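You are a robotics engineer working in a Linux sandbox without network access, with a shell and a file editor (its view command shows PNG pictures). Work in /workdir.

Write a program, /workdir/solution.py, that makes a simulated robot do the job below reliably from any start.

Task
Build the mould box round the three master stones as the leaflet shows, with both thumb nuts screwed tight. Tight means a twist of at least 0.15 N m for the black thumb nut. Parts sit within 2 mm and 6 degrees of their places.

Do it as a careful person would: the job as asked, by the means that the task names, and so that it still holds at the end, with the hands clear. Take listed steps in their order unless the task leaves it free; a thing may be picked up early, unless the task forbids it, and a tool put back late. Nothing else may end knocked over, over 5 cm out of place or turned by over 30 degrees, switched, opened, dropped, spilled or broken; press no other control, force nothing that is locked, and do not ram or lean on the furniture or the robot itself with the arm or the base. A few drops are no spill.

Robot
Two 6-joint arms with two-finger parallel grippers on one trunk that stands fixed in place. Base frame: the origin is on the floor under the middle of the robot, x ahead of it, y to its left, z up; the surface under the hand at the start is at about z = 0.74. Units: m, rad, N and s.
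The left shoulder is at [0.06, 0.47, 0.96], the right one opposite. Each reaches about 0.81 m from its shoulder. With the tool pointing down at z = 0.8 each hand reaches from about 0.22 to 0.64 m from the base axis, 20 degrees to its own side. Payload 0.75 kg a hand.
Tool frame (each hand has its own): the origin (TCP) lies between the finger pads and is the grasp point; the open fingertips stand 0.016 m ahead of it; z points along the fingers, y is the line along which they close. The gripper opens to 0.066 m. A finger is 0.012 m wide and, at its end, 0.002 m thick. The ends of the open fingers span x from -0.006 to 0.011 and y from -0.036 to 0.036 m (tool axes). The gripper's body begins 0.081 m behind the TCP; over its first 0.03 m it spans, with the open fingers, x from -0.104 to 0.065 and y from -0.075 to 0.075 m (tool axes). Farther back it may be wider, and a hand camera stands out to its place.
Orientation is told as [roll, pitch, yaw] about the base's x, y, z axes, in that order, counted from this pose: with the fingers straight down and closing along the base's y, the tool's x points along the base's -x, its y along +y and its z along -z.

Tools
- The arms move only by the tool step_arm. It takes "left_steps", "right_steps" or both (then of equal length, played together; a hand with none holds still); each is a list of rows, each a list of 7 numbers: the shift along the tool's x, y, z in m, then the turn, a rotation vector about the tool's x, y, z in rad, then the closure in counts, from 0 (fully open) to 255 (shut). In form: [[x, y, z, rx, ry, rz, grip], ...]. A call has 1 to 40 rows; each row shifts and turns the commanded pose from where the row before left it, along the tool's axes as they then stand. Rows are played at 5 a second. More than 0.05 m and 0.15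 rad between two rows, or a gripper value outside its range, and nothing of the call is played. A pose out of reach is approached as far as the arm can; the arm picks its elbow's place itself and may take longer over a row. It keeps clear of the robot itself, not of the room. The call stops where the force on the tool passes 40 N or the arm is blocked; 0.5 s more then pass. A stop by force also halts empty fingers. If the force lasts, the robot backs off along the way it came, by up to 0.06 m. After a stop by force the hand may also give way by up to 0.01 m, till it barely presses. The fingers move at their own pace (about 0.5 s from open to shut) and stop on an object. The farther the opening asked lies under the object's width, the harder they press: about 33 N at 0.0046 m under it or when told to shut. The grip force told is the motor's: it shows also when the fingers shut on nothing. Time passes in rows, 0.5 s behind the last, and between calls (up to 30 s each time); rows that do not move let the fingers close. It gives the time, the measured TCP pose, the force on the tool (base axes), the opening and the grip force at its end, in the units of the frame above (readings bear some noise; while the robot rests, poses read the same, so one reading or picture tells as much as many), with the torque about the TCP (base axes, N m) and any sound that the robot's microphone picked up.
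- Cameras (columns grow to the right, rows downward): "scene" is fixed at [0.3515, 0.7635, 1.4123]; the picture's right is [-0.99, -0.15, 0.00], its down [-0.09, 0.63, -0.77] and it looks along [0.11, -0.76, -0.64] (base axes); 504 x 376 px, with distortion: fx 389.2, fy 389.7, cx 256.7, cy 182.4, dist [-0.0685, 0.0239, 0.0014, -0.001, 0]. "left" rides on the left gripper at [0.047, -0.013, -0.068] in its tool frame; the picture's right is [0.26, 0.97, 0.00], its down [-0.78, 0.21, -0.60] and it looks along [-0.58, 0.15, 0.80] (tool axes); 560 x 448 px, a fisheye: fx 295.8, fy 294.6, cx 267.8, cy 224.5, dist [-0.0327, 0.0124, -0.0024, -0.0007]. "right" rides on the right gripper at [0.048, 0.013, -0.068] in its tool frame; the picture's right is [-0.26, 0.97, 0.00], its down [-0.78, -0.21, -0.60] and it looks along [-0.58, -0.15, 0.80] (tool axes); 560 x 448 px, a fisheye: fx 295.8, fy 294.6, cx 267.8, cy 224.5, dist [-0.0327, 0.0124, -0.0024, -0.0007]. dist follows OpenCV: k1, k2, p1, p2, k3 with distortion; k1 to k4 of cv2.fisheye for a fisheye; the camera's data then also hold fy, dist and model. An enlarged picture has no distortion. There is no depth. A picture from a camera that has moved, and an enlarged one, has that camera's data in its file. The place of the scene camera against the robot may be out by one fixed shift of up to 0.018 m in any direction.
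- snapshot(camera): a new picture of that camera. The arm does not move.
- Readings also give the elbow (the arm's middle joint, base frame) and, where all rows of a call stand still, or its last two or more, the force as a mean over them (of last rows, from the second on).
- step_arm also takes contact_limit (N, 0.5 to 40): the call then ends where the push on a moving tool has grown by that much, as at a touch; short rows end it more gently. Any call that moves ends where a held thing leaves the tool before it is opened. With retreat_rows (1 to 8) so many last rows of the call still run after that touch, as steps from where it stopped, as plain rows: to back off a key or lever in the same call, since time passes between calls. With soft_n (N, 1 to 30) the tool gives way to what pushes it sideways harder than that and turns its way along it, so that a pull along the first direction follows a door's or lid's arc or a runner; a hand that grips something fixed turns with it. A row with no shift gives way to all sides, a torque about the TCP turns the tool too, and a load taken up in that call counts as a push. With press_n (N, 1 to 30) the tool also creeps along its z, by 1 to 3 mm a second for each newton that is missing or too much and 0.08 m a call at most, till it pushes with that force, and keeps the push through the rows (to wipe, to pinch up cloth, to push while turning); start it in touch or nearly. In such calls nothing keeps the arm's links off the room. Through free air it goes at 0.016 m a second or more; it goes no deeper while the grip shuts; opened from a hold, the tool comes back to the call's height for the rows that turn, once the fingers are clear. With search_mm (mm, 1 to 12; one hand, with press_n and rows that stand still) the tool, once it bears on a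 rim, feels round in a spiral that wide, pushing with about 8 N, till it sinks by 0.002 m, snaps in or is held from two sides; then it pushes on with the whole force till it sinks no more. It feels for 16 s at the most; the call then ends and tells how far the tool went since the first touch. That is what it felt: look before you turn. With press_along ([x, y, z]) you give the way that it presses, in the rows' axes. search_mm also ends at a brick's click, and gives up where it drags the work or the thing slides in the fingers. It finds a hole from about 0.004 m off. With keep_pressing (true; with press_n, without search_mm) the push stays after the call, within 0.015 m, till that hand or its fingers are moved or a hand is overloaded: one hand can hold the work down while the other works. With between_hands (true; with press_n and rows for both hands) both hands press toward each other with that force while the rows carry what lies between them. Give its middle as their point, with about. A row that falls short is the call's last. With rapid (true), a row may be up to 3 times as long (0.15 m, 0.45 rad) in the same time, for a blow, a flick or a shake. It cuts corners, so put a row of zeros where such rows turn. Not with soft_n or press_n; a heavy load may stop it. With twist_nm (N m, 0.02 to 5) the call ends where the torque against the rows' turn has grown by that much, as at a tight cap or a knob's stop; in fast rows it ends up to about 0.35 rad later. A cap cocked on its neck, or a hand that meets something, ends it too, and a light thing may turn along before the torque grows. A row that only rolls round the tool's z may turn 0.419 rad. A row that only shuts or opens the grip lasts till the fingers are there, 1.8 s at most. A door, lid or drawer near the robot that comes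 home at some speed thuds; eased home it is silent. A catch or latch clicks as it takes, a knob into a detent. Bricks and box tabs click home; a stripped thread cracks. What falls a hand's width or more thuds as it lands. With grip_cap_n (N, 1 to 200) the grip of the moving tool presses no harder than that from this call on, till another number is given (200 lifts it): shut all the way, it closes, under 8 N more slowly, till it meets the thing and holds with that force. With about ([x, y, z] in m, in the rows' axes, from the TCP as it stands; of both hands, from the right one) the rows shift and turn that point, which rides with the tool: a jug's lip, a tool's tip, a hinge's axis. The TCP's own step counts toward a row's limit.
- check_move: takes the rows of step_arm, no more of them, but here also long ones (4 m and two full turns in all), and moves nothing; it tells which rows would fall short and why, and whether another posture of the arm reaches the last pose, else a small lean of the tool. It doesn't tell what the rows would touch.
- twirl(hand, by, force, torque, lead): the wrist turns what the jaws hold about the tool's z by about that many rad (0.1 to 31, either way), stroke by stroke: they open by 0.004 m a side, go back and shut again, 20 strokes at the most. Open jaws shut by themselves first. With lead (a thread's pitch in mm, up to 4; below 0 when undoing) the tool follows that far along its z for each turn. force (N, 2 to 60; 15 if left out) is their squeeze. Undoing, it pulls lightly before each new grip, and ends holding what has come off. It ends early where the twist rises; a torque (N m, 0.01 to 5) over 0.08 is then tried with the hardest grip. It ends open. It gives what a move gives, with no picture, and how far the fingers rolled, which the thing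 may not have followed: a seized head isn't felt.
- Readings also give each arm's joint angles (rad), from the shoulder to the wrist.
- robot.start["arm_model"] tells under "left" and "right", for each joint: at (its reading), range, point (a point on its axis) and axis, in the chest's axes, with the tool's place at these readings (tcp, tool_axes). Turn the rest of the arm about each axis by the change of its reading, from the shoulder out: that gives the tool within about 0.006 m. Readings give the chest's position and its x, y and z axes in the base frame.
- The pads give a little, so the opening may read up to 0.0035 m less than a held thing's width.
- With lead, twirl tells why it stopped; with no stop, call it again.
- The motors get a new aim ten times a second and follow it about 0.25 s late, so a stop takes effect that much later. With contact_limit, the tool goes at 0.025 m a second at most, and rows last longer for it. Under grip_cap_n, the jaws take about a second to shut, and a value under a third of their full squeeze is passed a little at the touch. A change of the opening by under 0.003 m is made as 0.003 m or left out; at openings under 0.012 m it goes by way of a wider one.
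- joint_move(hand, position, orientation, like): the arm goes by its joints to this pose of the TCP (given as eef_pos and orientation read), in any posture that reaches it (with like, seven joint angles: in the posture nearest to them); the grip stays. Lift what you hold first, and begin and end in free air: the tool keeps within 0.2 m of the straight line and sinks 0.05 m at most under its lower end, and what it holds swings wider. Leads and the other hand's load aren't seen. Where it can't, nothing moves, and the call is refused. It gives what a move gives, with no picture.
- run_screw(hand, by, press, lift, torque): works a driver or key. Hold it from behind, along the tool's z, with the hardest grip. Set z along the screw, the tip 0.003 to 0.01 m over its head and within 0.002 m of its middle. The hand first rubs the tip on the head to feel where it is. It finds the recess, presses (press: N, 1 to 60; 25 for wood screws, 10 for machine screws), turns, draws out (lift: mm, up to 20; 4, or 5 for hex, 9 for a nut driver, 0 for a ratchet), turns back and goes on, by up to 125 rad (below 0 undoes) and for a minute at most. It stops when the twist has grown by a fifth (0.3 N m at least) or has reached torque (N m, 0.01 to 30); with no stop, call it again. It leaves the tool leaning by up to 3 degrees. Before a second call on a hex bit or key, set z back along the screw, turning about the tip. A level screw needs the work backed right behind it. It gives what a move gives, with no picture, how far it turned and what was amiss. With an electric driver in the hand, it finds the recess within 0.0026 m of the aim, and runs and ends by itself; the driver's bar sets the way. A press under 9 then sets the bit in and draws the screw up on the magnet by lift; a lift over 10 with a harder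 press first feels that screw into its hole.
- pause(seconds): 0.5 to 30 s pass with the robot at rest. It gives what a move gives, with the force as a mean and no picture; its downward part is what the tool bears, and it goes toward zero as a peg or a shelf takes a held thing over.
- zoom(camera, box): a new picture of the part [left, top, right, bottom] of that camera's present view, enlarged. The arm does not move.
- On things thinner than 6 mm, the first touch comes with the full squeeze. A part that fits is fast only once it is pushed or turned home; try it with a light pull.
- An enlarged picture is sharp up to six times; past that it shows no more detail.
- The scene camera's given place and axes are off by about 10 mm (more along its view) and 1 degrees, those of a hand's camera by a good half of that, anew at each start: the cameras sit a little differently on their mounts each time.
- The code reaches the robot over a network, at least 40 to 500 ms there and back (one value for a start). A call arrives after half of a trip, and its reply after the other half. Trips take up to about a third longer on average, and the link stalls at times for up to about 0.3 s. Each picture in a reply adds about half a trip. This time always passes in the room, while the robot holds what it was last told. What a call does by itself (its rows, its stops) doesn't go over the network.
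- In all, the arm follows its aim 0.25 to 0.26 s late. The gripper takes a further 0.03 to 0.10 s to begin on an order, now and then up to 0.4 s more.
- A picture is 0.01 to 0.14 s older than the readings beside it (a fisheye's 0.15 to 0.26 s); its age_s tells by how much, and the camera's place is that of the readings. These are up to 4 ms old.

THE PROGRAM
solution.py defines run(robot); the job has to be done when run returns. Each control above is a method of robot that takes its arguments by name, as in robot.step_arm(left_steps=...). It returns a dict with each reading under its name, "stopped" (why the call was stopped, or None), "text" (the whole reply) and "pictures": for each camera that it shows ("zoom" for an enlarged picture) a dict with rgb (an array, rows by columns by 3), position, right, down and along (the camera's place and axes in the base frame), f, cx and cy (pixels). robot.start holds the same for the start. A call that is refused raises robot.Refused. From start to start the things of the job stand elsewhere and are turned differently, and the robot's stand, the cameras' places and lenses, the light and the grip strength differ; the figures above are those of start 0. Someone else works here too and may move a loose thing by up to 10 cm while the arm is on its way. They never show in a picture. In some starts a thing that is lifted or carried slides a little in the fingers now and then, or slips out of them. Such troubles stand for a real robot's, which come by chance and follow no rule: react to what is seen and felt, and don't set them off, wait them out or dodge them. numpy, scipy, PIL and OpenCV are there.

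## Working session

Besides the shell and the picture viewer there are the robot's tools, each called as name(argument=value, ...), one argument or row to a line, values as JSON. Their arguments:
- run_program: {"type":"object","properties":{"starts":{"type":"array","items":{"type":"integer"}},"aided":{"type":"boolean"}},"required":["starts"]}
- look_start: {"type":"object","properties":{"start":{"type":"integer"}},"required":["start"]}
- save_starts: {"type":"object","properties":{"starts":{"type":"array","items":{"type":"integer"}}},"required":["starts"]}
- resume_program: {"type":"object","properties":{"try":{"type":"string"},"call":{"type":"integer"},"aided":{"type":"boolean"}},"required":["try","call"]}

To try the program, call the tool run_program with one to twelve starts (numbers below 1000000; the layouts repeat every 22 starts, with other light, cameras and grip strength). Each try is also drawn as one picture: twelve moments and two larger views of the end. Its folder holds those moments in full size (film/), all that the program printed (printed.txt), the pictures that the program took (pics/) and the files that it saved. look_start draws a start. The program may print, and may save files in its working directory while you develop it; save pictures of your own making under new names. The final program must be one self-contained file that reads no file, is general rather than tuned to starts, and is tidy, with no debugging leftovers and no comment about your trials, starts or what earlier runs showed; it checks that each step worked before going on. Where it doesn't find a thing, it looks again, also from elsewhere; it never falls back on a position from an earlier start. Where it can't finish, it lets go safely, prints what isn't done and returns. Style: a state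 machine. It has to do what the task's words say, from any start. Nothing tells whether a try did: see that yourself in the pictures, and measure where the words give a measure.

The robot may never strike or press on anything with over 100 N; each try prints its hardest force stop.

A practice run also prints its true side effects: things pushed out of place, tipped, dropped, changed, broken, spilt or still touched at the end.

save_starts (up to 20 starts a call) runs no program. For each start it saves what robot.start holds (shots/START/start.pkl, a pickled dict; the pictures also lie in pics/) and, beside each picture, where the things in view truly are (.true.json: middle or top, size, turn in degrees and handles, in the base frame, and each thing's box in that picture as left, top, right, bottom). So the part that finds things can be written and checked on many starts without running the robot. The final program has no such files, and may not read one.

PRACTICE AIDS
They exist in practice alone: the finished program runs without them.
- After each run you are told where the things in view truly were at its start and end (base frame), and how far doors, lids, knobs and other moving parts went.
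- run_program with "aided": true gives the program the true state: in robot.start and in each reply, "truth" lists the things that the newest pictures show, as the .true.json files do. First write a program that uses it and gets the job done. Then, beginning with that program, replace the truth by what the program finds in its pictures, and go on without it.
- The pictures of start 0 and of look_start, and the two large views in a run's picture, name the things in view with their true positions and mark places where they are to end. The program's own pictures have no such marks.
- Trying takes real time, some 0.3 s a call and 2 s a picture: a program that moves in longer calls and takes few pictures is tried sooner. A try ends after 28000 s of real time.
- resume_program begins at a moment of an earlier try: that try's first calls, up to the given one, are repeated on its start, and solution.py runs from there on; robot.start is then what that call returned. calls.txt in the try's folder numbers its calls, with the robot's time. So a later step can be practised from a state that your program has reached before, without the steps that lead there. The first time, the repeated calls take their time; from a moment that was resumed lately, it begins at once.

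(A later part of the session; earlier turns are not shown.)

```bash
cd /workdir; cat src/g_*.py src/h_*.py src/i_*.py
```

```text
# ---------------------------------------------------------------- moving an arm

ROW_SHIFT, ROW_TURN = 0.045, 0.14


class Arm:
    """One arm: what it last read, where it is told to be, the play of its joints and what it holds."""

    def __init__(self, start, side, link, calibration):
        self.side, self.link, self.calibration = side, link, calibration
        self.sign = 1 if side == "left" else -1
        self.read = read_pose(start, side)
        self.take(start)
        self.aim, self.opening = self.read, FULL_OPENING
        self.nominal_mount = inv(self.read) @ View(start["pictures"][side]).told
        self.extra_sag, self.extra_drag, self.sag_doubt = np.zeros(6), np.zeros(6), np.full(6, 3e-3 ** 2)
        self.part = self.grip = None
        self.synced, self.parked, self.finger_fits = False, False, 0

    def take(self, reply):
        self.width = reply[self.side + "_width"]
        self.torque = np.array(reply[self.side + "_ft_torque"])
        self.q = np.array(reply[self.side + "_joint angles"])[USED_JOINTS] * self.link.signs
        self.take_pose(read_pose(reply, self.side))

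    def take_pose(self, read):
        change = between(self.read, read)
        self.calibration.moved(self.side, norm(change[:3]) + 0.1 * norm(change[3:]))
        self.read, fine = read, self.link.inverse(read)
        if np.abs(fine - self.q).max() < 0.03:
            self.q = fine

    @property
    def tool(self):
        return self.calibration.tool(self.side, self.q, self.read)

    def camera(self, x=None):
        calibration = self.calibration
        return calibration.tool(self.side, self.q, self.read, x) @ calibration.mount(self.side, self.nominal_mount, x)

    def joints_for(self, T):
        return self.calibration.joints_for(self.side, T)

    def pose_at(self, q):
        return self.calibration.tool(self.side, q, self.link.forward(q))

    def play(self, q):
        """How far each joint sags from its command, and how far friction holds it back."""
        torque = self.link.weight_torque(q, self.part.kind.mass if self.part else 0)
        sag = np.array([0, 3.5, 4, 0.4, -1.3, 0]) + np.array([0, 2.7, 1, 10, 7, 0]) * torque
        drag = np.array([3, 12, 3.5, 3.7, 4.5, 2.7]) + np.array([0, 1.1, 1.2, 3, 7, 0]) * np.abs(torque)
        return sag * 1e-3 + self.extra_sag, np.maximum(drag * 1e-3 + self.extra_drag, 1e-3)

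    def learn(self, start, goal, way):
        """Corrects sag and friction by where a free move came to rest."""
        miss = np.clip(self.q - goal, -0.012, 0.012)
        self.sag_doubt = np.minimum(self.sag_doubt + 0.6e-3 ** 2 + norm(goal - start) * 3e-3 ** 2, 3e-3 ** 2)
        gain = np.abs(way) * self.sag_doubt / (self.sag_doubt + 3e-3 ** 2)
        self.extra_sag = np.clip(self.extra_sag + gain * miss, -0.015, 0.015)
        self.extra_drag = np.clip(self.extra_drag - 0.15 * way * miss, -0.008, 0.012)
        self.sag_doubt *= 1 - gain

    def command(self, q, way):
        """The pose to ask for, so that joints which move in the given ways come to rest at q."""
        sag, drag = self.play(q)
        return self.link.forward(q - sag + drag * way)

    def rows(self, T):
        """As many rows as it takes to get the commanded pose to T."""
        start, twist, rows = self.aim, between(self.aim, T), []
        count = int(max(norm(twist[:3]) / ROW_SHIFT, norm(twist[3:]) / ROW_TURN)) + 1
        for i in range(count):
            aim = nudged(start, twist * (i + 1) / count)
            step, self.aim = inv(self.aim) @ aim, aim
            rows.append([*step[:3, 3].tolist(), *rotvec(step[:3, :3]).tolist(), 255 * (1 - self.opening / FULL_OPENING)])
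        return rows

    def rows_through(self, path):
        """Rows through the joint readings of a path, with the play taken up beforehand and let out after."""
        ways = np.clip(np.diff(np.vstack([self.q, path]), axis=0) / 0.0007, -1, 1)
        rows = self.rows(self.command(self.q, 0.8 * ways[0]))
        for q, way in zip(path, ways):
            rows += self.rows(self.command(q, way))
        return rows + self.rows(self.aim) + self.rows(self.command(path[-1], 0)), ways[-1]

# ---------------------------------------------------------------- finding things in pictures


def search_base(view):
    """Rough place of the base, as the rectangle that is bluest against its surroundings, and how clear it is."""
    corners = box_corners(np.r_[-BASE_HALF, 0], np.r_[BASE_HALF, 0])[[0, 4, 6, 2]]
    rim, along = polyline(corners, closed=True, pitch=20 * MM)
    outward = np.cross(unit(along), Z) * 12 * MM
    probes = np.vstack([rim - outward, rim + outward])
    pitch, low = 4 * MM, np.array([0.0, -0.7])
    cells = np.stack(np.meshgrid(np.arange(250), np.arange(350), indexing="ij"), -1).reshape(-1, 2)
    tones, shown = view.tones_at(np.c_[low + cells * pitch, np.full(len(cells), BASE_TOP - 5 * MM)])
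    blue = np.where(shown, tones[:, 2] - tones[:, 1], np.nan).reshape(250, 350)
    places = np.stack(np.meshgrid(np.arange(0.3, 0.75, 0.008), np.arange(-0.35, 0.35, 0.008)), -1).reshape(-1, 2)
    best = 0.0, None
    for yaw in np.arange(-30, 31, 5) * DEG:
        index = ((places[:, None] + (probes @ about_z(yaw).T)[:, :2] - low) / pitch + 0.5).astype(int)
        inner, outer = np.split(blue[index[..., 0], index[..., 1]], 2, axis=1)
        merit = np.nan_to_num(np.clip((inner - outer - 0.1) / 0.3, -1, 1)).mean(1)
        if merit.max() > best[0]:
            best = merit.max(), np.r_[places[merit.argmax()], yaw]
    return best


WORK_LOW, WORK_HIGH = np.array([-0.228, -0.6]), np.array([0.18, 0.6])
# For each material: how far its hues scatter, and the least and most brightness that it shows.
SCATTER = {WOOD: (0.035, -1.2, 0.5), TABLE: (0.035, -0.7, 0.6), SLATE: (0.025, -1.3, 0.2), WHITE: (0.03, -0.7, 0.6),
           TEAL: (0.15, -1.5, 0.2), STONE: (0.03, -0.7, 0.35), ORANGE: (0.11, -1.5, 0.5), BLACK: (0.04, -2.5, -0.25)}
WARMING = np.array([0.055, -0.085], np.float32)


def widened(mask, size):
    return cv2.dilate(mask.astype(np.uint8), np.ones((size, size), np.uint8)) > 0


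class Colours:
    """A picture held against what the known things should look like."""

    def __init__(self, view, scene, board, limbs):
        self.view, self.eye = view, view.cam[:3, 3]
        u, v = np.meshgrid(np.arange(0.5, view.width, 2), np.arange(0.5, view.height, 2))
        pixels = np.c_[u.ravel(), v.ravel()]
        rays = view.rays(pixels)
        depth, material, upward = cast(self.eye, rays, scene)
        ground = apply(inv(board), view.on_level(pixels, TABLE_Z + 0.01))[:, :2]
        hidden = (material >= FINGER) | ~view.shows(pixels)
        hidden |= (material == TABLE) & ((ground < WORK_LOW) | (ground > WORK_HIGH)).any(1)
        for ball in limbs:
            offset = ball[:3] - self.eye
            hidden |= offset @ offset - np.maximum(rays @ offset, 0) ** 2 < (ball[3] + 0.02) ** 2
        self.depth, material, upward, hidden = (a.reshape(u.shape).repeat(2, 0).repeat(2, 1)[:view.height, :view.width]
                                                for a in (depth, material, upward, hidden))
        self.hidden = widened(hidden, 7)
        plain = ~self.hidden & (material <= SLATE) & (upward > 0.9)
        balance = np.median(view.tones[plain] - LOOKS[material[plain]], 0) if plain.any() else 0
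        self.tones = (view.tones - balance).astype(np.float32)
        misfits = {each: self.misfit(each) for each in SCATTER}
        unexplained = np.full(hidden.shape, 3.5, np.float32)
        for each, misfit in misfits.items():
            near = widened(material <= TABLE if each <= TABLE else material == each, 7)
            unexplained[near] = np.minimum(unexplained, misfit)[near]
        # From -1 where a pixel shows the known things to 1 where it shows that material in their stead.
        self.evidence = {each: np.clip((unexplained - misfit) / 1.5, -1, 1) * ~self.hidden for each, misfit in misfits.items()}

    def misfit(self, material):
        """How unlike the material each pixel is; shaded faces are tinted by the wood round them."""
        scatter, darkest, brightest = SCATTER[material]
        look = LOOKS[material].astype(np.float32)
        hue, brightness = self.tones[..., 1:] - look[1:], self.tones[..., 0]
        shade = np.clip(look[0] - brightness, 0, 1) * (3 if material == BLACK else 1) + 0.2
        hue = hue - np.clip(hue @ WARMING / (WARMING @ WARMING), 0, shade)[..., None] * WARMING
        glare = brightness - np.clip(brightness, darkest, brightest)
        return np.minimum(np.sqrt((hue ** 2).sum(-1) / scatter ** 2 + (glare / 0.15) ** 2), 3.5)

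    def silhouette(self, shape, T):
        """The pixels that a thing would cover."""
        mask = np.zeros(self.depth.shape, np.uint8)
        for solid in shape.solids:
            pixels = np.clip(self.view.project(apply(T, solid.corners)), -2000, 2000)
            pixels -= 0.5 * unit(pixels - pixels.mean(0))
            cv2.fillConvexPoly(mask, cv2.convexHull((pixels * 16).astype(np.int32)), 1, shift=4)
        return mask

    def backing(self, kind, T):
        """Evidence for a part at this pose: its sum, its mean, and the share of the part that is in view."""
        mask = self.silhouette(kind.shape, T) > 0
        shown = mask & ~self.hidden & (self.depth > norm(T[:3, 3] - self.eye) - 0.5 * kind.half.max())
        if not shown.any():
            return 0.0, 0.0, 0.0
        framed = self.view.shows(self.view.project(apply(T, kind.shape.corners))).mean()
        total = float(self.evidence[kind.material][shown].sum())
        return total, total / shown.sum(), framed * shown.sum() / mask.sum()


TIPS = np.array([np.eye(3)] + [rot(about_z(way * DEG) @ Y * tip * DEG) for way in range(0, 360, 45) for tip in range(5, 41, 4)])


def resting_poses(kind, R, place, slabs):
    """A part laid level on the slabs at a place, and tipped over their edge if that brings it lower."""
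    points = kind.shape.filling @ R.T
    points = points[points[:, 2] < points[:, 2].min() + 6 * MM]

    def heights(tips):
        tipped = points @ np.swapaxes(tips, 1, 2)
        floor = np.full(tipped.shape[:2], TABLE_Z)
        for slab in slabs:
            solid = slab.shape.solids[0]
            over = (np.abs(apply(inv(slab.T), tipped + [*place, 0]) - solid.middle) < solid.half)[..., :2].all(-1)
            floor[over] = slab.T[2, 3] + solid.middle[2] + solid.half[2]
        return (floor - tipped[..., 2]).max(1), np.ptp(floor)

    (level,), step = heights(TIPS[:1])
    poses = [pose([*place, level], R)]
    if step and not (kind is CONE and R[2, 2] > 0.9):
        height = heights(TIPS)[0]
        if height.min() < level - 0.3 * MM:
            poses.append(pose([*place, height.min()], TIPS[height.argmin()] @ R))
    return poses


def guess_poses(colours, evidence, kind, pixel, slabs):
    """Resting poses of a part near a pixel, each with the evidence that its silhouette gathers."""
    view, guesses = colours.view, []

    def slide(T, share):
        mask = colours.silhouette(kind.shape, T)
        x, y, w, h = cv2.boundingRect(mask)
        if not w:
            return 0.0, T
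        r = int(share * max(w, h)) + 2
        window = cv2.getRectSubPix(evidence, (w + 2 * r, h + 2 * r), (x + (w - 1) / 2, y + (h - 1) / 2))
        _, total, _, shift = cv2.minMaxLoc(cv2.matchTemplate(window, mask[y:y + h, x:x + w].astype(np.float32), cv2.TM_CCORR))
        return total, pose(view.on_level(view.project(T[:3, 3]) + shift - r, T[2, 3])[0], T[:3, :3])

    middle = view.on_level(pixel, BASE_TOP - 5 * MM)[0]
    rough = [(*slide(pose(middle, R), 0.5), R, odds) for R, odds in attitudes(kind)]
    for _, T, R, odds in sorted(rough, key=lambda guess: -guess[0] * guess[3])[:5]:
        for T in resting_poses(kind, R, T[:2, 3], slabs):
            total, T = slide(T, 0.2)
            guesses.append((total * odds, odds, kind, T, norm(T[:3, :3] - R) > 1e-6))
    return guesses


def find_parts(colours, kinds, scene, slabs):
    """The loose parts of these kinds that the picture shows, each as its kind, its pose and how sure that is."""
    view, found = colours.view, []
    evidence = {kind.material: colours.evidence[kind.material].copy() for kind in kinds}
    blobs = (np.max(list(evidence.values()), 0) > 0.6).astype(np.uint8)
    blobs = cv2.morphologyEx(blobs, cv2.MORPH_OPEN, np.ones((5, 5), np.uint8))
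    pixel_area = (colours.depth / view.focal[0]) ** 2 * (colours.depth < 0.5)
    for _ in range(10):
        count, labels = cv2.connectedComponents(blobs)
        areas = np.bincount(labels.ravel(), pixel_area.ravel())[1:]
        if count < 2 or areas.max() < 120 * MM ** 2:
            break
        blob = labels == areas.argmax() + 1
        core = np.array(cv2.minMaxLoc(cv2.distanceTransform(blob.astype(np.uint8), cv2.DIST_L2, 3))[3], float)
        guesses = [guess for kind in kinds
                   if evidence[kind.material][blob].mean() > 0.2 and areas.max() > 0.8 * kind.half[0] * kind.half[2]
                   for guess in guess_poses(colours, evidence[kind.material], kind, core, slabs)]
        guesses.sort(key=lambda guess: -guess[0])
        best = 0.0, None
        for total, odds, kind, T, tipped in guesses[:5]:
            if total > 0.8 * guesses[0][0]:
                cov = spread((2, 2, 1.5), (5, 5, 8) if tipped else (0.7, 0.7, 8))
                fit = fit_edges(view, [Thing(kind.shape, T)], [], scene, T[:3, 3], cov, spacing=2.5)
                T = nudged(T, fit.twist)
                total, mean, share = colours.backing(kind, T)
                merit = total * odds * (0.3 + fit.score) * (0.5 + share)
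                if mean > 0.35 and share > 0.6 and fit.score > 0.25 and merit > best[0]:
                    best = merit, (kind, T, mean * share ** 3 * fit.score * np.sqrt(fit.count))
        if best[1]:
            found.append(best[1])
            covered = widened(colours.silhouette(best[1][0].shape, best[1][1]), 9)
            blob = covered if (covered & blob).any() else blob
            for own in evidence.values():
                own[covered] = np.minimum(own[covered], 0)
        blobs[blob] = 0
    return found

# ---------------------------------------------------------------- the robot as a whole


class Setback(Exception):
    """A step didn't work out, and the job has to be looked at afresh."""


class Rig:
    """Both arms and their cameras."""

    def __init__(self, robot):
        self.robot = robot
        links = {side: Linkage(robot.start, side) for side in SIDES}
        self.calibration = Calibration(links)
        self.arms = [Arm(robot.start, side, links[side], self.calibration) for side in SIDES]

    def other(self, arm):
        return self.arms[arm is self.arms[0]]

    def take(self, reply):
        for arm in self.arms:
            arm.take(reply)
        return reply

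    def play(self, arm, rows, **options):
        for first in range(0, len(rows), 40):
            reply = self.take(self.robot.step_arm(**{arm.side + "_steps": rows[first:first + 40]}, **options))
            if reply["stopped"]:
                log("STOPPED", reply["stopped"], reply["text"][-300:])  #D
                arm.aim = arm.command(arm.q, 0)
                arm.synced = False
                raise Setback(f"the {arm.side} arm was stopped")

    def follow(self, arm, path, free=True):
        """Moves through joint readings; a free move also teaches the play of the joints."""
        if np.isnan(path).any():
            raise Setback(f"the {arm.side} arm can't reach there")
        start = arm.q
        rows, way = arm.rows_through(path)
        self.play(arm, rows)
        if free:
            arm.learn(start, path[-1], way)

    def line(self, arm, *goals, free=True, pace=12 * MM):
        """Moves the tool in straight lines through poses."""
        tools, start = [], arm.tool
        for goal in goals:
            twist = between(start, goal)
            count = int(max(norm(twist[:3]) / pace, norm(twist[3:]) / 0.08)) + 1
            tools += [nudged(start, twist * (i + 1) / count) for i in range(count)]
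            start = goal
        self.follow(arm, arm.joints_for(np.array(tools)), free)

    def set_fingers(self, arm, opening, **options):
        arm.opening = float(opening)
        self.play(arm, arm.rows(arm.aim) + arm.rows(arm.aim), **options)

    def sync(self, arm):
        """Makes the commanded pose known by a move by joints to where the arm stands."""
        T = arm.command(arm.q, 0)
        angles = Rotation.from_matrix(T[:3, :3] @ TOOL_DOWN).as_euler("xyz")
        self.take(self.robot.joint_move(hand=arm.side, position=T[:3, 3].tolist(), orientation=angles.tolist()))
        arm.aim, arm.synced = T, True

    def picture(self, arm, box=None):
        """The view of a hand's camera, or an enlarged part of it."""
        if box is None:
            view = View(self.robot.snapshot(camera=arm.side)["pictures"][arm.side])
        else:
            view = View(self.robot.zoom(camera=arm.side, box=[int(b) for b in box])["pictures"]["zoom"])
        arm.take_pose(view.told @ inv(arm.nominal_mount))
        view.cam = arm.camera()
        return view

    def correct(self, arm, view, things, hiders, seen_at, slack, least):
        """Corrects the calibration by where things show; seen_at(state) is where their frame would seem to be."""
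        calibration, eye = self.calibration, view.cam[:3, 3]
        frame = seen_at(calibration.x)
        anchor = shifted(frame, eye - frame[:3, 3])
        offset = inv(frame) @ anchor
        cov = calibration.doubt(lambda x: between(anchor, seen_at(x) @ offset), arm.side)
        fit = fit_edges(view, things, [], hiders, eye, cov * 1.5 + slack, spacing=4.0)
        fit.taken = fit.count >= 40 and fit.score > least
        if fit.taken:
            found = nudged(anchor, fit.twist)
            info = np.linalg.inv(np.linalg.inv(fit.info + np.eye(6)) + slack)
            calibration.update(lambda x: between(found, seen_at(x) @ offset), arm.side, info)
        view.cam = arm.camera()
        return fit

    def locate(self, arm, view, things, hiders):
        """Corrects the calibration by a picture of things that are one with the base."""
        view.cam = expected = arm.camera()
        return self.correct(arm, view, things, hiders, lambda x: expected @ inv(arm.camera(x)) @ self.calibration.base(x),
                            spread(0.1, 0.03), 0.35)

    def align_fingers(self, arm, view):
        """Corrects the camera's mount by where the fingers show."""
        view.cam = expected = arm.camera()
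        fit = self.correct(arm, view, fingers(arm.tool, arm.width), [],
                           lambda x: expected @ inv(self.calibration.mount(arm.side, arm.nominal_mount, x)), spread(0.6, 0.25), 0.5)
        arm.finger_fits += fit.taken
        log("fingers", arm.side, fit)  #D
```

```bash
cd /workdir; cat src/j_*.py src/k_*.py src/l_*.py
```

```text
# ---------------------------------------------------------------- room to move


def finger_balls():
    """Balls (x, y, z, radius) that fill the finger on the +y side, its tip's pad on the plane y = 0."""
    profile = np.array([[-70, -21, 21, 5.5, 27], [-55, -27, 29, 5.5, 26], [-35, -21, 20, 5, 23],
                        [-20, -14, 18.6, 3.5, 16.5], [0, -6.6, 12.7, 1.5, 7.5], [16, -1.3, 8.5, 0, 2.4]])
    balls = []
    for z in (14.7, 11, 6, 0, -7, -15, -24, -34, -45, -56, -68):
        low, high, inner, outer = (np.interp(z, profile[:, 0], column) for column in profile[:, 1:].T)
        radius = (outer - inner) / 2
        balls += [(x, inner + radius, z, radius) for x in np.linspace(low + radius, high - radius, 3)]
    return np.array(balls) * MM


FINGER_BALLS = finger_balls()
BODY_BALLS = np.array([(x, y, -93, 18) for x in (-22, 4) for y in (-60, -36, -12, 12, 36, 60)]
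                      + [(48, y, -86, 19) for y in (-14, 0, 14)] + [(25, 0, -105, 22)]
                      + [(x, y, -117, 22) for x in (-55, -95) for y in (-20, 20)]
                      + [(0, 0, z, 40) for z in (-135, -165, -200)]) * MM


def hand_balls(opening):
    finger = FINGER_BALLS + [0, opening / 2, 0, 0]
    return np.vstack([finger, finger * [1, -1, 1, 1], BODY_BALLS])


def load_balls(kind, grip):
    """Small balls along the outside of a part that sits at `grip` in the tool's frame."""
    a, b, h = kind.half
    if kind in WALLS:
        points = np.vstack([polyline([[-a, 0, z], [a, 0, z]], pitch=10 * MM)[0] for z in (b - h, h - b)])
    else:
        points = np.vstack([ring(a - 3 * MM, b - 3 * MM, z, 12) for z in (3 * MM - h, h - 3 * MM)])
    return np.c_[apply(grip, points), np.full(len(points), 3 * MM)]


def carry(tools, balls):
    """The balls as they lie for each of the tool poses."""
    centres = balls[:, :3] @ np.swapaxes(tools[..., :3, :3], -1, -2) + tools[..., None, :3, 3]
    return np.concatenate([centres, np.broadcast_to(balls[:, 3:], centres.shape[:-1] + (1,))], -1)


def gaps(balls, things, far=0.02):
    """How far each ball is from the table and the things, up to `far`."""
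    flat = balls.reshape(-1, 4)
    gap = np.minimum(flat[:, 2] - flat[:, 3] - TABLE_Z, far)
    low, high = (flat[:, :3] + sign * (flat[:, 3:] + far) for sign in (-1, 1))
    for thing in things:
        corners = apply(thing.T, thing.shape.corners)
        near = np.flatnonzero(low[:, 2] < corners[:, 2].max())
        near = near[(low[near] < corners.max(0)).all(1) & (high[near] > corners.min(0)).all(1)]
        if len(near):
            local, radius = apply(inv(thing.T), flat[near, :3]), flat[near, 3]
            for solid in thing.shape.solids:
                close = np.flatnonzero((np.abs(local - solid.middle) - solid.half).max(1) < radius + far)
                gap[near[close]] = np.minimum(gap[near[close]], solid.distance(local[close]) - radius[close])
    return gap.reshape(balls.shape[:-1])


def limb_balls(link, q, opening):
    """Balls that fill a whole arm and its hand."""
    T, joints, _ = link.frames(q)
    bones = np.vstack([np.linspace(joints[1], joints[2], 5), np.linspace(joints[2], joints[4], 6)])
    return np.vstack([np.c_[bones, np.full(len(bones), 0.045)], carry(T, hand_balls(opening))])


def ball_gap(some, others):
    distance = np.linalg.norm(some[:, None, :3] - others[:, :3], axis=2)
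    return float((distance - some[:, 3:] - others[:, 3]).min())

# ---------------------------------------------------------------- what is known of the bench


class Seat:
    """Where a part belongs on the base, and the heights over that place at which it meets a rim."""

    def __init__(self, kind, name, place, rims, yaw=0.0):
        self.kind, self.name, self.rims = kind, name, np.array(rims) * MM
        self.local = pose(place, about_z(yaw))


def all_seats():
    """The seats, step by step in the leaflet's order."""
    ends = ("left", "right")
    return [[Seat(kind, kind.name, [0, y, 4 * MM], [5]) for kind, (_, _, y) in zip(STONES, RECESSES.values())],
            [Seat(CONE, f"cone of the {name} stone", [0, y, 19.5 * MM], [12.5]) for name, (_, _, y) in RECESSES.items()],
            [Seat(LONG, f"{name} long wall", [x, 0, 20 * MM], [5], np.pi / 2)
             for name, x in (("far", GROOVE_X), ("near", -GROOVE_X))],
            [Seat(CROSS, f"cross wall {i + 1}", [0, y, 22.5 * MM], [45, 22.5]) for i, y in enumerate(NOTCHES[::-1])],
            [Seat(NUT, f"{name} thumb nut", [0, y, 59 * MM], [6]) for name, y in zip(ends, (STUD_Y, -STUD_Y))]]


class Part:
    """A part of the kit: its pose, unless it is lost or held, and the seat that it is in."""

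    def __init__(self, kind):
        self.kind, self.shape = kind, kind.shape
        self.T = self.seat = self.local = None
        self.sureness, self.tries, self.tight = 0.0, 0, False


def alike(kind, T, reference):
    """Of the poses in which a part looks as it does at T, the one nearest to the reference."""
    if kind is NUT and T[:3, 2] @ reference[:3, 2] < 0:
        T = T @ pose(rotation=about_x(np.pi))
    M = T[:3, :3].T @ reference[:3, :3]
    angle = np.arctan2(M[1, 0] - M[0, 1], M[0, 0] + M[1, 1])
    return T @ pose(rotation=about_z(angle if kind.round else np.pi * np.round(angle / np.pi)))


def refine(views, thing, hiders, pivot, cov):
    """Fits one thing's pose to pictures in turn; gives the pose and the share of its edges that showed."""
    T, scores = thing.T, []
    for view in views:
        fit = fit_edges(view, [Thing(thing.shape, T)], [], hiders, pivot, cov, spacing=3.0)
        keep(view, fit)  #D
        if fit.count >= 20:
            scores.append(fit.score)
        if fit.count >= 20 and fit.score > 0.25:
            T = nudged(pose(pivot), fit.twist) @ pose(-pivot) @ T
            pivot = pivot + fit.twist[:3]
            cov = np.linalg.inv(np.linalg.inv(cov) + fit.info / 4)
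    return T, float(np.mean(scores)) if scores else 0.0


class Bench:
    """The base, the board and the parts, as the cameras have shown them."""

    def __init__(self, rig):
        self.rig, self.board = rig, None
        self.steps = all_seats()
        self.parts = [Part(seat.kind) for step in self.steps for seat in step]

    @property
    def base(self):
        return self.rig.calibration.base()

    def of_kind(self, kind):
        return [part for part in self.parts if part.kind is kind]

    def occupant(self, seat):
        return next((part for part in self.parts if part.seat is seat), None)

    def lay_out(self):
        """Takes the board to lie square under the base, with the walls in their racks."""
        self.board = self.base
        for kind, racks in ((LONG, LONG_RACKS), (CROSS, CROSS_RACKS)):
            for part, place in zip(self.of_kind(kind), racks):
                part.T = self.board @ pose([*place, kind.half[2] - BASE_HEIGHT])

    def slabs(self):
        return [Thing(BOARD_SHAPE, self.board), Thing(BASE_SHAPE, self.base)]

    def things(self, without=()):
        """Everything on the table whose place is known."""
        if self.board is None:
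            return []
        for part in self.parts:
            if part.seat:
                part.T = self.base @ part.local
        room = [Thing(thing.shape, self.board @ thing.T) for thing in ROOM]
        return self.slabs() + room + [part for part in self.parts if part.T is not None and part not in without]

    def hand_things(self, arm):
        tool = arm.tool
        return fingers(tool, arm.width) + ([Thing(arm.part.shape, tool @ arm.grip)] if arm.part else [])

    def seat_pose(self, seat):
        """Where a seat truly is, going by the parts that form it."""
        local = seat.local.copy()
        seated = [part for part in self.parts if part.seat]
        if seat.kind is CONE:
            for stone in seated:
                if stone.kind in STONES and abs(stone.local[1, 3] - local[1, 3]) < 0.02:
                    local[:2, 3] = stone.local[:2, 3]
        walls = [part.local for part in seated if part.kind is LONG]
        if seat.kind is CROSS and walls:
            local[:2, 3] += np.clip(np.mean([apply(wall, [0, 0, 0.015])[:2] for wall in walls], 0), -MM, MM)
        return self.base @ local

    def locate(self, arm, view, whole_kit=False):
        """Corrects the calibration by the base and what sits in it; tells whether the base showed."""
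        things = self.things()
        anchors = things[1:2] + [part for part in self.parts if part.seat and part.kind is not NUT]
        if whole_kit:
            anchors += things[:1] + [part for part in self.parts if part.kind in WALLS]
        fit = self.rig.locate(arm, view, anchors, [t for t in things if t not in anchors] + self.hand_things(arm))
        log("locate", fit, self.rig.calibration.x[:3] * 1e3)  #D
        keep(view, fit)  #D
        if whole_kit:
            self.lay_out()
        return fit.taken

    def colours(self, arm, view, without):
        other = self.rig.other(arm)
        scene = self.things(without) + self.hand_things(arm)
        return Colours(view, scene, self.board, limb_balls(other.link, other.q, other.width)), scene

    def scan(self, arm, view, kinds):
        """Brings the loose parts of these kinds up to date with a picture; gives those that it showed."""
        held = [each.part for each in self.rig.arms]
        loose = [part for part in self.parts if part.kind in kinds and not part.seat and part not in held]
        colours, scene = self.colours(arm, view, loose)
        for part in loose:
            if part.T is not None:
                _, mean, share = colours.backing(part.kind, part.T)
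                if share > 0.6 and mean < -0.3:
                    part.T = None
        shown = []
        for kind, T, sureness in find_parts(colours, {part.kind for part in loose}, scene, self.slabs()) if loose else ():
            log("found", kind.name, T, sureness)  #D
            rivals = [part for part in loose if part.T is not None and part not in shown
                      and part.kind.material == kind.material and norm(part.T[:3, 3] - T[:3, 3]) < 0.02]
            if any(part.sureness > sureness and part.kind is not kind for part in rivals):
                continue
            free = [part for part in loose if part.kind is kind and part not in shown]
            part = min(free, key=lambda p: (p not in rivals, p.T is not None, p.sureness), default=None)
            if part is None or part.T is not None and part.sureness > sureness * (1.3 if part in rivals else 1):
                continue
            for rival in rivals:
                rival.T = None
            part.T, part.sureness = T, sureness
            shown.append(part)
        return shown

# ---------------------------------------------------------------- planning

SURE_GAP, LEAST_GAP = 8 * MM, 2 * MM
LEG_COST, SEAT_COST, NO_WAY = 2.0, 1.5, 1e3


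def natural(arm, position, lean=0.0, turn=0.0):
    """A tool pose that leans away from the shoulder, or in a direction turned from that."""
    return pose(position, about_z(heading(np.asarray(position) - arm.link.shoulder) + turn) @ about_y(-lean) @ TOOL_DOWN)


def raised(tools, height):
    """Tool poses lifted as nearly upward as the open fingers allow."""
    closing = tools[..., :3, 1]
    lifted = tools.copy()
    lifted[..., :3, 3] += height * unit(Z - closing * closing[..., 2:])
    return lifted


def hold_costs(arm, kind, T, holds, things):
    """What it costs an arm to take or set down a part at T, for each hold and each turn that leaves it alike."""
    tools = (T @ kind.turns)[None] @ holds[:, None]
    cost = ramp(np.abs(tools[..., 2, 1]), 0, 0.65) + ramp(-tools[..., 2, 2], 0.75, 0.35)
    for height, weight in ((0, 1), (0.05, 0.2)):
        cost = cost + weight * arm.link.strain(arm.joints_for(raised(tools, height)))
    open_ = np.isfinite(cost)
    balls = hand_balls(kind.opening)
    gap = np.min([gaps(carry(raised(tools[open_], height), balls), things) for height in (0, 0.01, 0.022, 0.04)], 0)
    gap[:, balls[:, 2] > 10 * MM] += 3 * MM
    cost[open_] += 2 * ramp(gap.min(1), SURE_GAP, LEAST_GAP)
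    own = gaps(carry(shifted(holds, Z), BODY_BALLS), [Thing(kind.shape, pose(Z))]).min(1)
    return cost + ramp(own, SURE_GAP, LEAST_GAP)[:, None]


class Station:
    """A pose at which a part can rest, with what each hold of each arm costs there."""

    def __init__(self, bench, kind, T, seat=None, without=()):
        self.kind, self.T, self.seat = kind, T, seat
        self.things = bench.things([*without, bench.occupant(seat)] if seat else without)
        self.tables = np.array([hold_costs(arm, kind, T, kind.holds, self.things) for arm in bench.rig.arms])
        self.costs = self.tables.min(2)


class Leg:
    """One carry: the arm, the part, the tool's pose on the part, the part's pose as taken, and where it goes."""

    def __init__(self, arm, part, hold, start, station):
        self.arm, self.part, self.hold, self.start, self.station = arm, part, hold, start, station


def free_spots(bench, kind):
    """Poses at which a part can be laid on the board between the base and the robot."""
    if kind in WALLS:
        return []
    if kind is CONE:
        turns = [about_z(angle * DEG) @ about_y(79 * DEG) for angle in range(0, 360, 45)]
    else:
        turns = [about_z(angle * DEG) for angle in ((0,) if kind.round else (0, 30, 60, 90, 120, 150))]
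    things, spots = bench.things(), []
    for y in np.arange(-0.16, 0.17, 0.04):
        for R in turns:
            place = apply(bench.board, [-0.128, y, 0])[:2]
            T = resting_poses(kind, bench.board[:3, :3] @ R, place, bench.slabs()[:1])[0]
            if gaps(carry(shifted(T, 9 * MM * Z), load_balls(kind, pose())), things).min() > 6 * MM:
                spots.append(T)
    return spots


def relays(bench, kind, seats):
    """Stations at which one hand can leave a part for another hold."""
    empty = [seat for seat in seats if seat.kind is kind and kind is not NUT and not bench.occupant(seat)]
    return ([Station(bench, kind, bench.seat_pose(seat), seat) for seat in empty]
            + [Station(bench, kind, T) for T in free_spots(bench, kind)])


def cheapest_way(start, goal, stops, hold_cost):
    """The cost of the best chain of carries from one station to another, and its first arm, hold and stop."""
    stations = [start, goal] + [stop for stop in stops if stop.seat is None or stop.seat is not goal.seat]
    costs = np.array([station.costs for station in stations])
    legs = costs[:, None] + costs[None] + hold_cost
    links = legs.min((2, 3)) + LEG_COST + SEAT_COST * np.array([station.seat is not None for station in stations])
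    rest = np.where(np.arange(len(stations)) == 1, 0, np.inf)
    for _ in range(3):
        rest = np.minimum(rest, (links + rest).min(1))
    total = links[0] + rest
    stop = 1 + total[1:].argmin()
    return total[stop], *np.unravel_index(legs[0, stop].argmin(), legs.shape[2:]), stations[stop]


def next_leg(bench, seats, random):
    """Shares the parts out among the seats of a step and gives the carry to do now, the hardest first."""
    best = -1.0, None
    for kind in dict.fromkeys(seat.kind for seat in seats if not bench.occupant(seat)):
        own = [seat for seat in seats if seat.kind is kind]
        parts = [part for part in bench.of_kind(kind) if part.T is not None and not (kind is NUT and part.seat)]
        own = [seat for seat in own if not (kind is NUT and bench.occupant(seat))]
        bench.things()
        starts = [Station(bench, kind, part.T, without=[part]) for part in parts]
        goals = [Station(bench, kind, bench.seat_pose(seat), seat) for seat in own]
        biases = [kind.hold_costs + random.random((2, len(kind.holds))) * min(0.7 * part.tries, 3) for part in parts]
        stops, ways, costs = None, {}, np.zeros((len(parts), len(own)))
        for (i, part), (j, seat) in product(enumerate(parts), enumerate(own)):
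            if part.seat is not seat:
                ways[i, j] = cheapest_way(starts[i], goals[j], [], biases[i])
                if ways[i, j][0] > 7:
                    stops = relays(bench, kind, seats) if stops is None else stops
                    ways[i, j] = cheapest_way(starts[i], goals[j], stops, biases[i])
                costs[i, j] = min(ways[i, j][0], NO_WAY)
        log("costs", kind.name, costs)  #D
        for i, j in zip(*linear_sum_assignment(costs)):
            if not bench.occupant(own[j]) and best[0] < costs[i, j] < NO_WAY:
                _, arm, hold, station = ways[i, j]
                start = parts[i].T @ kind.turns[starts[i].tables[arm, hold].argmin()]
                best = costs[i, j], Leg(bench.rig.arms[arm], parts[i], kind.holds[hold], start, station)
    return best[1]


def eased(start, goal):
    """Joint readings along a straight way that begins and ends slowly."""
    count = int(np.abs((goal - start) / [0.05, 0.05, 0.06, 0.09, 0.09, 0.11]).max() * 1.3) + 1
    share = np.arange(1, count + 1) / count
    return start + (goal - start) * (share - 0.6 * np.sin(2 * np.pi * share) / (2 * np.pi))[:, None]


def free_path(arm, goal, things, other):
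    """Joint readings from here to the goal that clear everything, with the shoulder raised as far as it takes."""
    balls = hand_balls(max(arm.width, arm.opening))
    if arm.part:
        balls = np.vstack([balls, load_balls(arm.part.kind, arm.grip)])
    limbs = limb_balls(other.link, other.q, other.width)

    def clearance(path):
        tools = np.array([arm.pose_at(q) for q in path])
        near = [ball_gap(limb_balls(arm.link, q, arm.width), limbs) - 0.01 for q in path[::3]]
        return min(gaps(carry(tools, balls), things).min(), *near)

    due = min(0.016, clearance([arm.q]) - MM, clearance([goal]) - MM)
    best = -np.inf, None
    for before, after in ((0, 0), (0.07, 0.07), (0.14, 0.14), (0.22, 0.22), (0.35, 0.15), (0.15, 0.35), (0.4, 0.4)):
        corners = [arm.q, arm.q - before * np.eye(6)[1], goal - after * np.eye(6)[1], goal]
        path = np.vstack([eased(a, b) for a, b in zip(corners, corners[1:]) if a is arm.q or norm(a - b)])
        gap = clearance(np.vstack([path, (path[1:] + path[:-1]) / 2]))
        if gap >= due:
            return path
        best = max(best, (gap, path), key=lambda each: each[0])
    return best[1] if best[0] > min(due, 3 * MM) else None


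def vantage(arm, point, distance, things, lean=0.0, turn=0.0):
    """A tool pose whose camera has a clear view of a point, leaning and turned about as wished; or None."""
    ray = about_y(-12 * DEG) @ Z
    offset = arm.nominal_mount[:3, 3] + ray * distance
    wishes = np.array(list(product(np.arange(-25, 51, 12.5), np.arange(-80, 81, 20)))) * DEG
    tools = np.array([natural(arm, point, *wish) @ pose(-offset) for wish in wishes])
    cost = arm.link.strain(arm.joints_for(tools)) + (((wishes - [lean, turn]) / [0.3, 0.6]) ** 2).sum(1)
    cost += ramp(gaps(carry(tools, hand_balls(FULL_OPENING)), things).min(1), 0.019, 0.012)
    return tools[cost.argmin()] if np.isfinite(cost.min()) else None
```

```bash
cd /workdir; cat dev/rec.py dev/load.py dev/tr.py; cat dev/x4.py | head -150
```

```text
import pickle, time
class Rec:
    def __init__(s,robot): s.robot=robot; s.start=robot.start; s.Refused=robot.Refused; s.log=[('start',{},robot.start)]
    def __getattr__(s,name):
        def call(**kw):
            r=getattr(s.robot,name)(**kw); s.log.append((name,kw,r)); return r
        return call
    def save(s,extra=None): pickle.dump((s.log,extra),open('log.pkl','wb'))
def fingermask(v):
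    lum=cv2.GaussianBlur(v.rgb.mean(2),(0,0),1)
    d=cv2.morphologyEx((lum<np.percentile(lum,80)*0.36).astype(np.uint8),cv2.MORPH_OPEN,np.ones((13,13)))
    return cv2.dilate(d,np.ones((15,15)))>0
def kit():
    th=[Thing(BASE_SHAPE,pose()),Thing(BOARD_SHAPE,pose())]
    th+=[Thing(LONG.shape,pose([x,y,LONG.half[2]-BASE_HEIGHT])) for x,y in LONG_RACKS]
    th+=[Thing(CROSS.shape,pose([x,y,CROSS.half[2]-BASE_HEIGHT])) for x,y in CROSS_RACKS]
    return th
def natural(arm,p,lean,turn=0):
    h=heading(np.array(p)-arm.link.shoulder)
    return pose(p,about_z(h+turn)@about_y(-lean*DEG)@TOOL_DOWN)
def jrows(arm,T,opening=None,line=False):
    q=arm.calibration.joints_for(arm.side,T); assert q is not None,T
    if line:
        A=arm.tool; tw=between(A,T); n=int(max(norm(tw[:3])/.02,norm(tw[3:])/.1))+1
        return arm.rows_through([arm.calibration.joints_for(arm.side,nudged(A,tw*(i+1)/n)) for i in range(n)],opening)
    n=int(np.abs(q-arm.q).max()/.07)+1
    return arm.rows_through(np.linspace(arm.q,q,n+1)[1:],opening)
def survey(rig,views):
    L,R=rig.arms; U=np.array([1e3]*3+[57.3]*3)
    for a in rig.arms: rig.sync(a,a.read)
    first=True
    for p,lean,turn in(((.36,.18,1.0),0,30),((.40,.15,.93),10,0),((.42,.22,.9),20,50),((.42,.2,.92),15,-40)):
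        rig.play({a:jrows(a,natural(a,[p[0],p[1]*s,p[2]],lean,turn*DEG*s)) for a,s in((L,1),(R,-1))})
        for a in rig.arms:
            v=rig.snapshot(a)
            if lean<15: g=rig.align_fingers(a,v); print('fingers %.2f'%g.score,(g.twist*U).round(1))
            if first:
                v.blind|=fingermask(v)
                m,x=search_base(v); print('base',m,x); rig.calibration.x[:3]=x; first=False
            f=rig.locate(a,v,kit()); print(a.side,f.count,'%.2f'%f.score,(f.twist*U).round(1),rig.calibration.x[:3].round(4))
            views.append(('survey',a.side,len(rig.robot.log)-1,v.cam,a.tool))
import sys,pickle,glob,time; sys.path.insert(0,'/workdir/dev')
for _f in sorted(glob.glob('/workdir/src/[a-y]_*.py')): exec(compile(open(_f).read(),_f,'exec'))
np.set_printoptions(linewidth=200,suppress=True,precision=3)
def draw(view,edges=None,support=None,scale=1,im=None):
    if im is None:
        im=np.clip(view.rgb,0,255).astype(np.uint8).copy()
        if scale!=1: im=cv2.resize(im,None,fx=scale,fy=scale,interpolation=cv2.INTER_CUBIC)
    if edges is not None and edges.count:
        for i,p in enumerate(edges.pixels):
            s=1 if support is None else support[i]
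            c=(0,255,0) if s>0.4 else (255,255,0) if s>0.15 else (255,0,0)
            cv2.circle(im,tuple(int(round(16*((v+.5)*scale-.5))) for v in p),12,c,-1,cv2.LINE_AA,4)
    return im
def tile(ims,cols,f='/workdir/pics/m1.png',scale=1,labels=None):
    H=max(i.shape[0] for i in ims);W=max(i.shape[1] for i in ims)
    out=np.zeros(((len(ims)+cols-1)//cols*H,min(cols,len(ims))*W,3),np.uint8)
    for k,i in enumerate(ims):
        out[k//cols*H:k//cols*H+i.shape[0],k%cols*W:k%cols*W+i.shape[1]]=i
        if labels: cv2.putText(out,str(labels[k]),(k%cols*W+4,k//cols*H+18),0,0.55,(255,0,255),2)
    if scale!=1: out=cv2.resize(out,None,fx=scale,fy=scale,interpolation=cv2.INTER_AREA)
    cv2.imwrite(f,out[...,::-1])
sys.path.insert(0,'/workdir'); import tools_truth
NAMES={'oval master stone':OVAL,'round master stone':ROUND,'small master stone':SMALL,'orange sprue cone':CONE,'black thumb nut':NUT,'long white wall':LONG,'teal cross wall':CROSS}
def true_parts(s):
    seen={}
    for x in tools_truth.truth(s%22)+tools_truth.truth(s%22+22): seen[(x['name'],tuple(np.round(x['centre'],2)))]=x
    out=[]
    for x in seen.values():
        if x['name'] in NAMES:
            k=NAMES[x['name']]
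            if any(o[0] is k and norm(o[1][:3,3]-x['centre'])<.01 for o in out): continue
            out.append((k,pose(x['centre'],about_z((x['yaw']+(90 if k.material==STONE else 0))*DEG)),x['tilt']))
        if 'base' in x['name']: B=pose([*x['centre'][:2],BASE_TOP])
    return B,out
def run(robot):
    robot=Rec(robot); rig=Rig(robot); L,R=rig.arms; views=[]
    def W(x,y,z): return apply(rig.calibration.base(),[x-.463,y-.009,z-.764])
    def T(p,yaw,lean=0): return pose(p,about_z(yaw*DEG)@about_y(-lean*DEG)@TOOL_DOWN)@pose([-.0036,0,-.012])
    def go(a,T,op=None,line=True,fix=0,**kw):
        for i in range(1+fix): s=rig.play({a:jrows(a,T,op,line)},**kw)
        print('   go',a.side,(between(T,a.tool)*1e3).round(1),'w %.1f'%(a.width*1e3),'F',a.force,s or '')
    def shot(a,tag):
        v=rig.snapshot(a); views.append((tag,a.side,len(robot.log)-1,v.cam,a.tool,a.width))
        v=rig.zoom(a,[120,40,420,340]); views.append((tag+'z',a.side,len(robot.log)-1,v.cam,a.tool,a.width))
    def grip(a,op,**kw):
        rig.play({a:a.rows(a.aim,op)+a.rows(a.aim)},**kw); print('   grip %.1f'%(a.width*1e3),robot.log[-1][2][a.side+'_finger_force'])
    def move(a,A,B,tag,op=.066,up=.08):
        print(tag)
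        go(a,shifted(A,Z*.12),op,False); go(a,shifted(A,Z*.04)); shot(a,tag+' over'); go(a,A); grip(a,0); shot(a,tag+' grip')
        go(a,shifted(A,Z*.12)); go(a,shifted(B,Z*.10),None,False); go(a,shifted(B,Z*.012),fix=1); shot(a,tag+' hover'); go(a,shifted(B,-Z*.002)); shot(a,tag+' down')
    def leave(a,tag,op=.066):
        grip(a,op); go(a,shifted(a.tool,Z*.04)); shot(a,tag+' after'); go(a,shifted(a.tool,Z*.08))
    try:
        survey(rig,views)
        rig.play({L:jrows(L,natural(L,[.3,.4,1.0],0))})
        move(R,T(W(.337,-.215,.758),45,15),T(W(.463,.009,.770),50,15),'stone'); leave(R,'stone')
        go(R,natural(R,[.3,-.4,1.0],0),line=False)
        move(L,T(W(.331,.366,.780),-30,15),T(W(.463,.009,.798),-50,15),'cone',.045); leave(L,'cone',.04)
        move(L,T(W(.443,.214,.782),0,15),T(W(.463-.0562,.009,.792),-90,15),'wall',.03); leave(L,'wall',.02)
        move(L,T(W(.431,.404,.757),0,0),T(W(.463,.1435,.829),-20,0),'nut',.055)
        r=robot.twirl(hand='left',by=6.3,lead=1.0,torque=0.2); rig.take(r); print(r['text']); shot(L,'nut twirl')
    finally: robot.save((views,rig.calibration.x))
```

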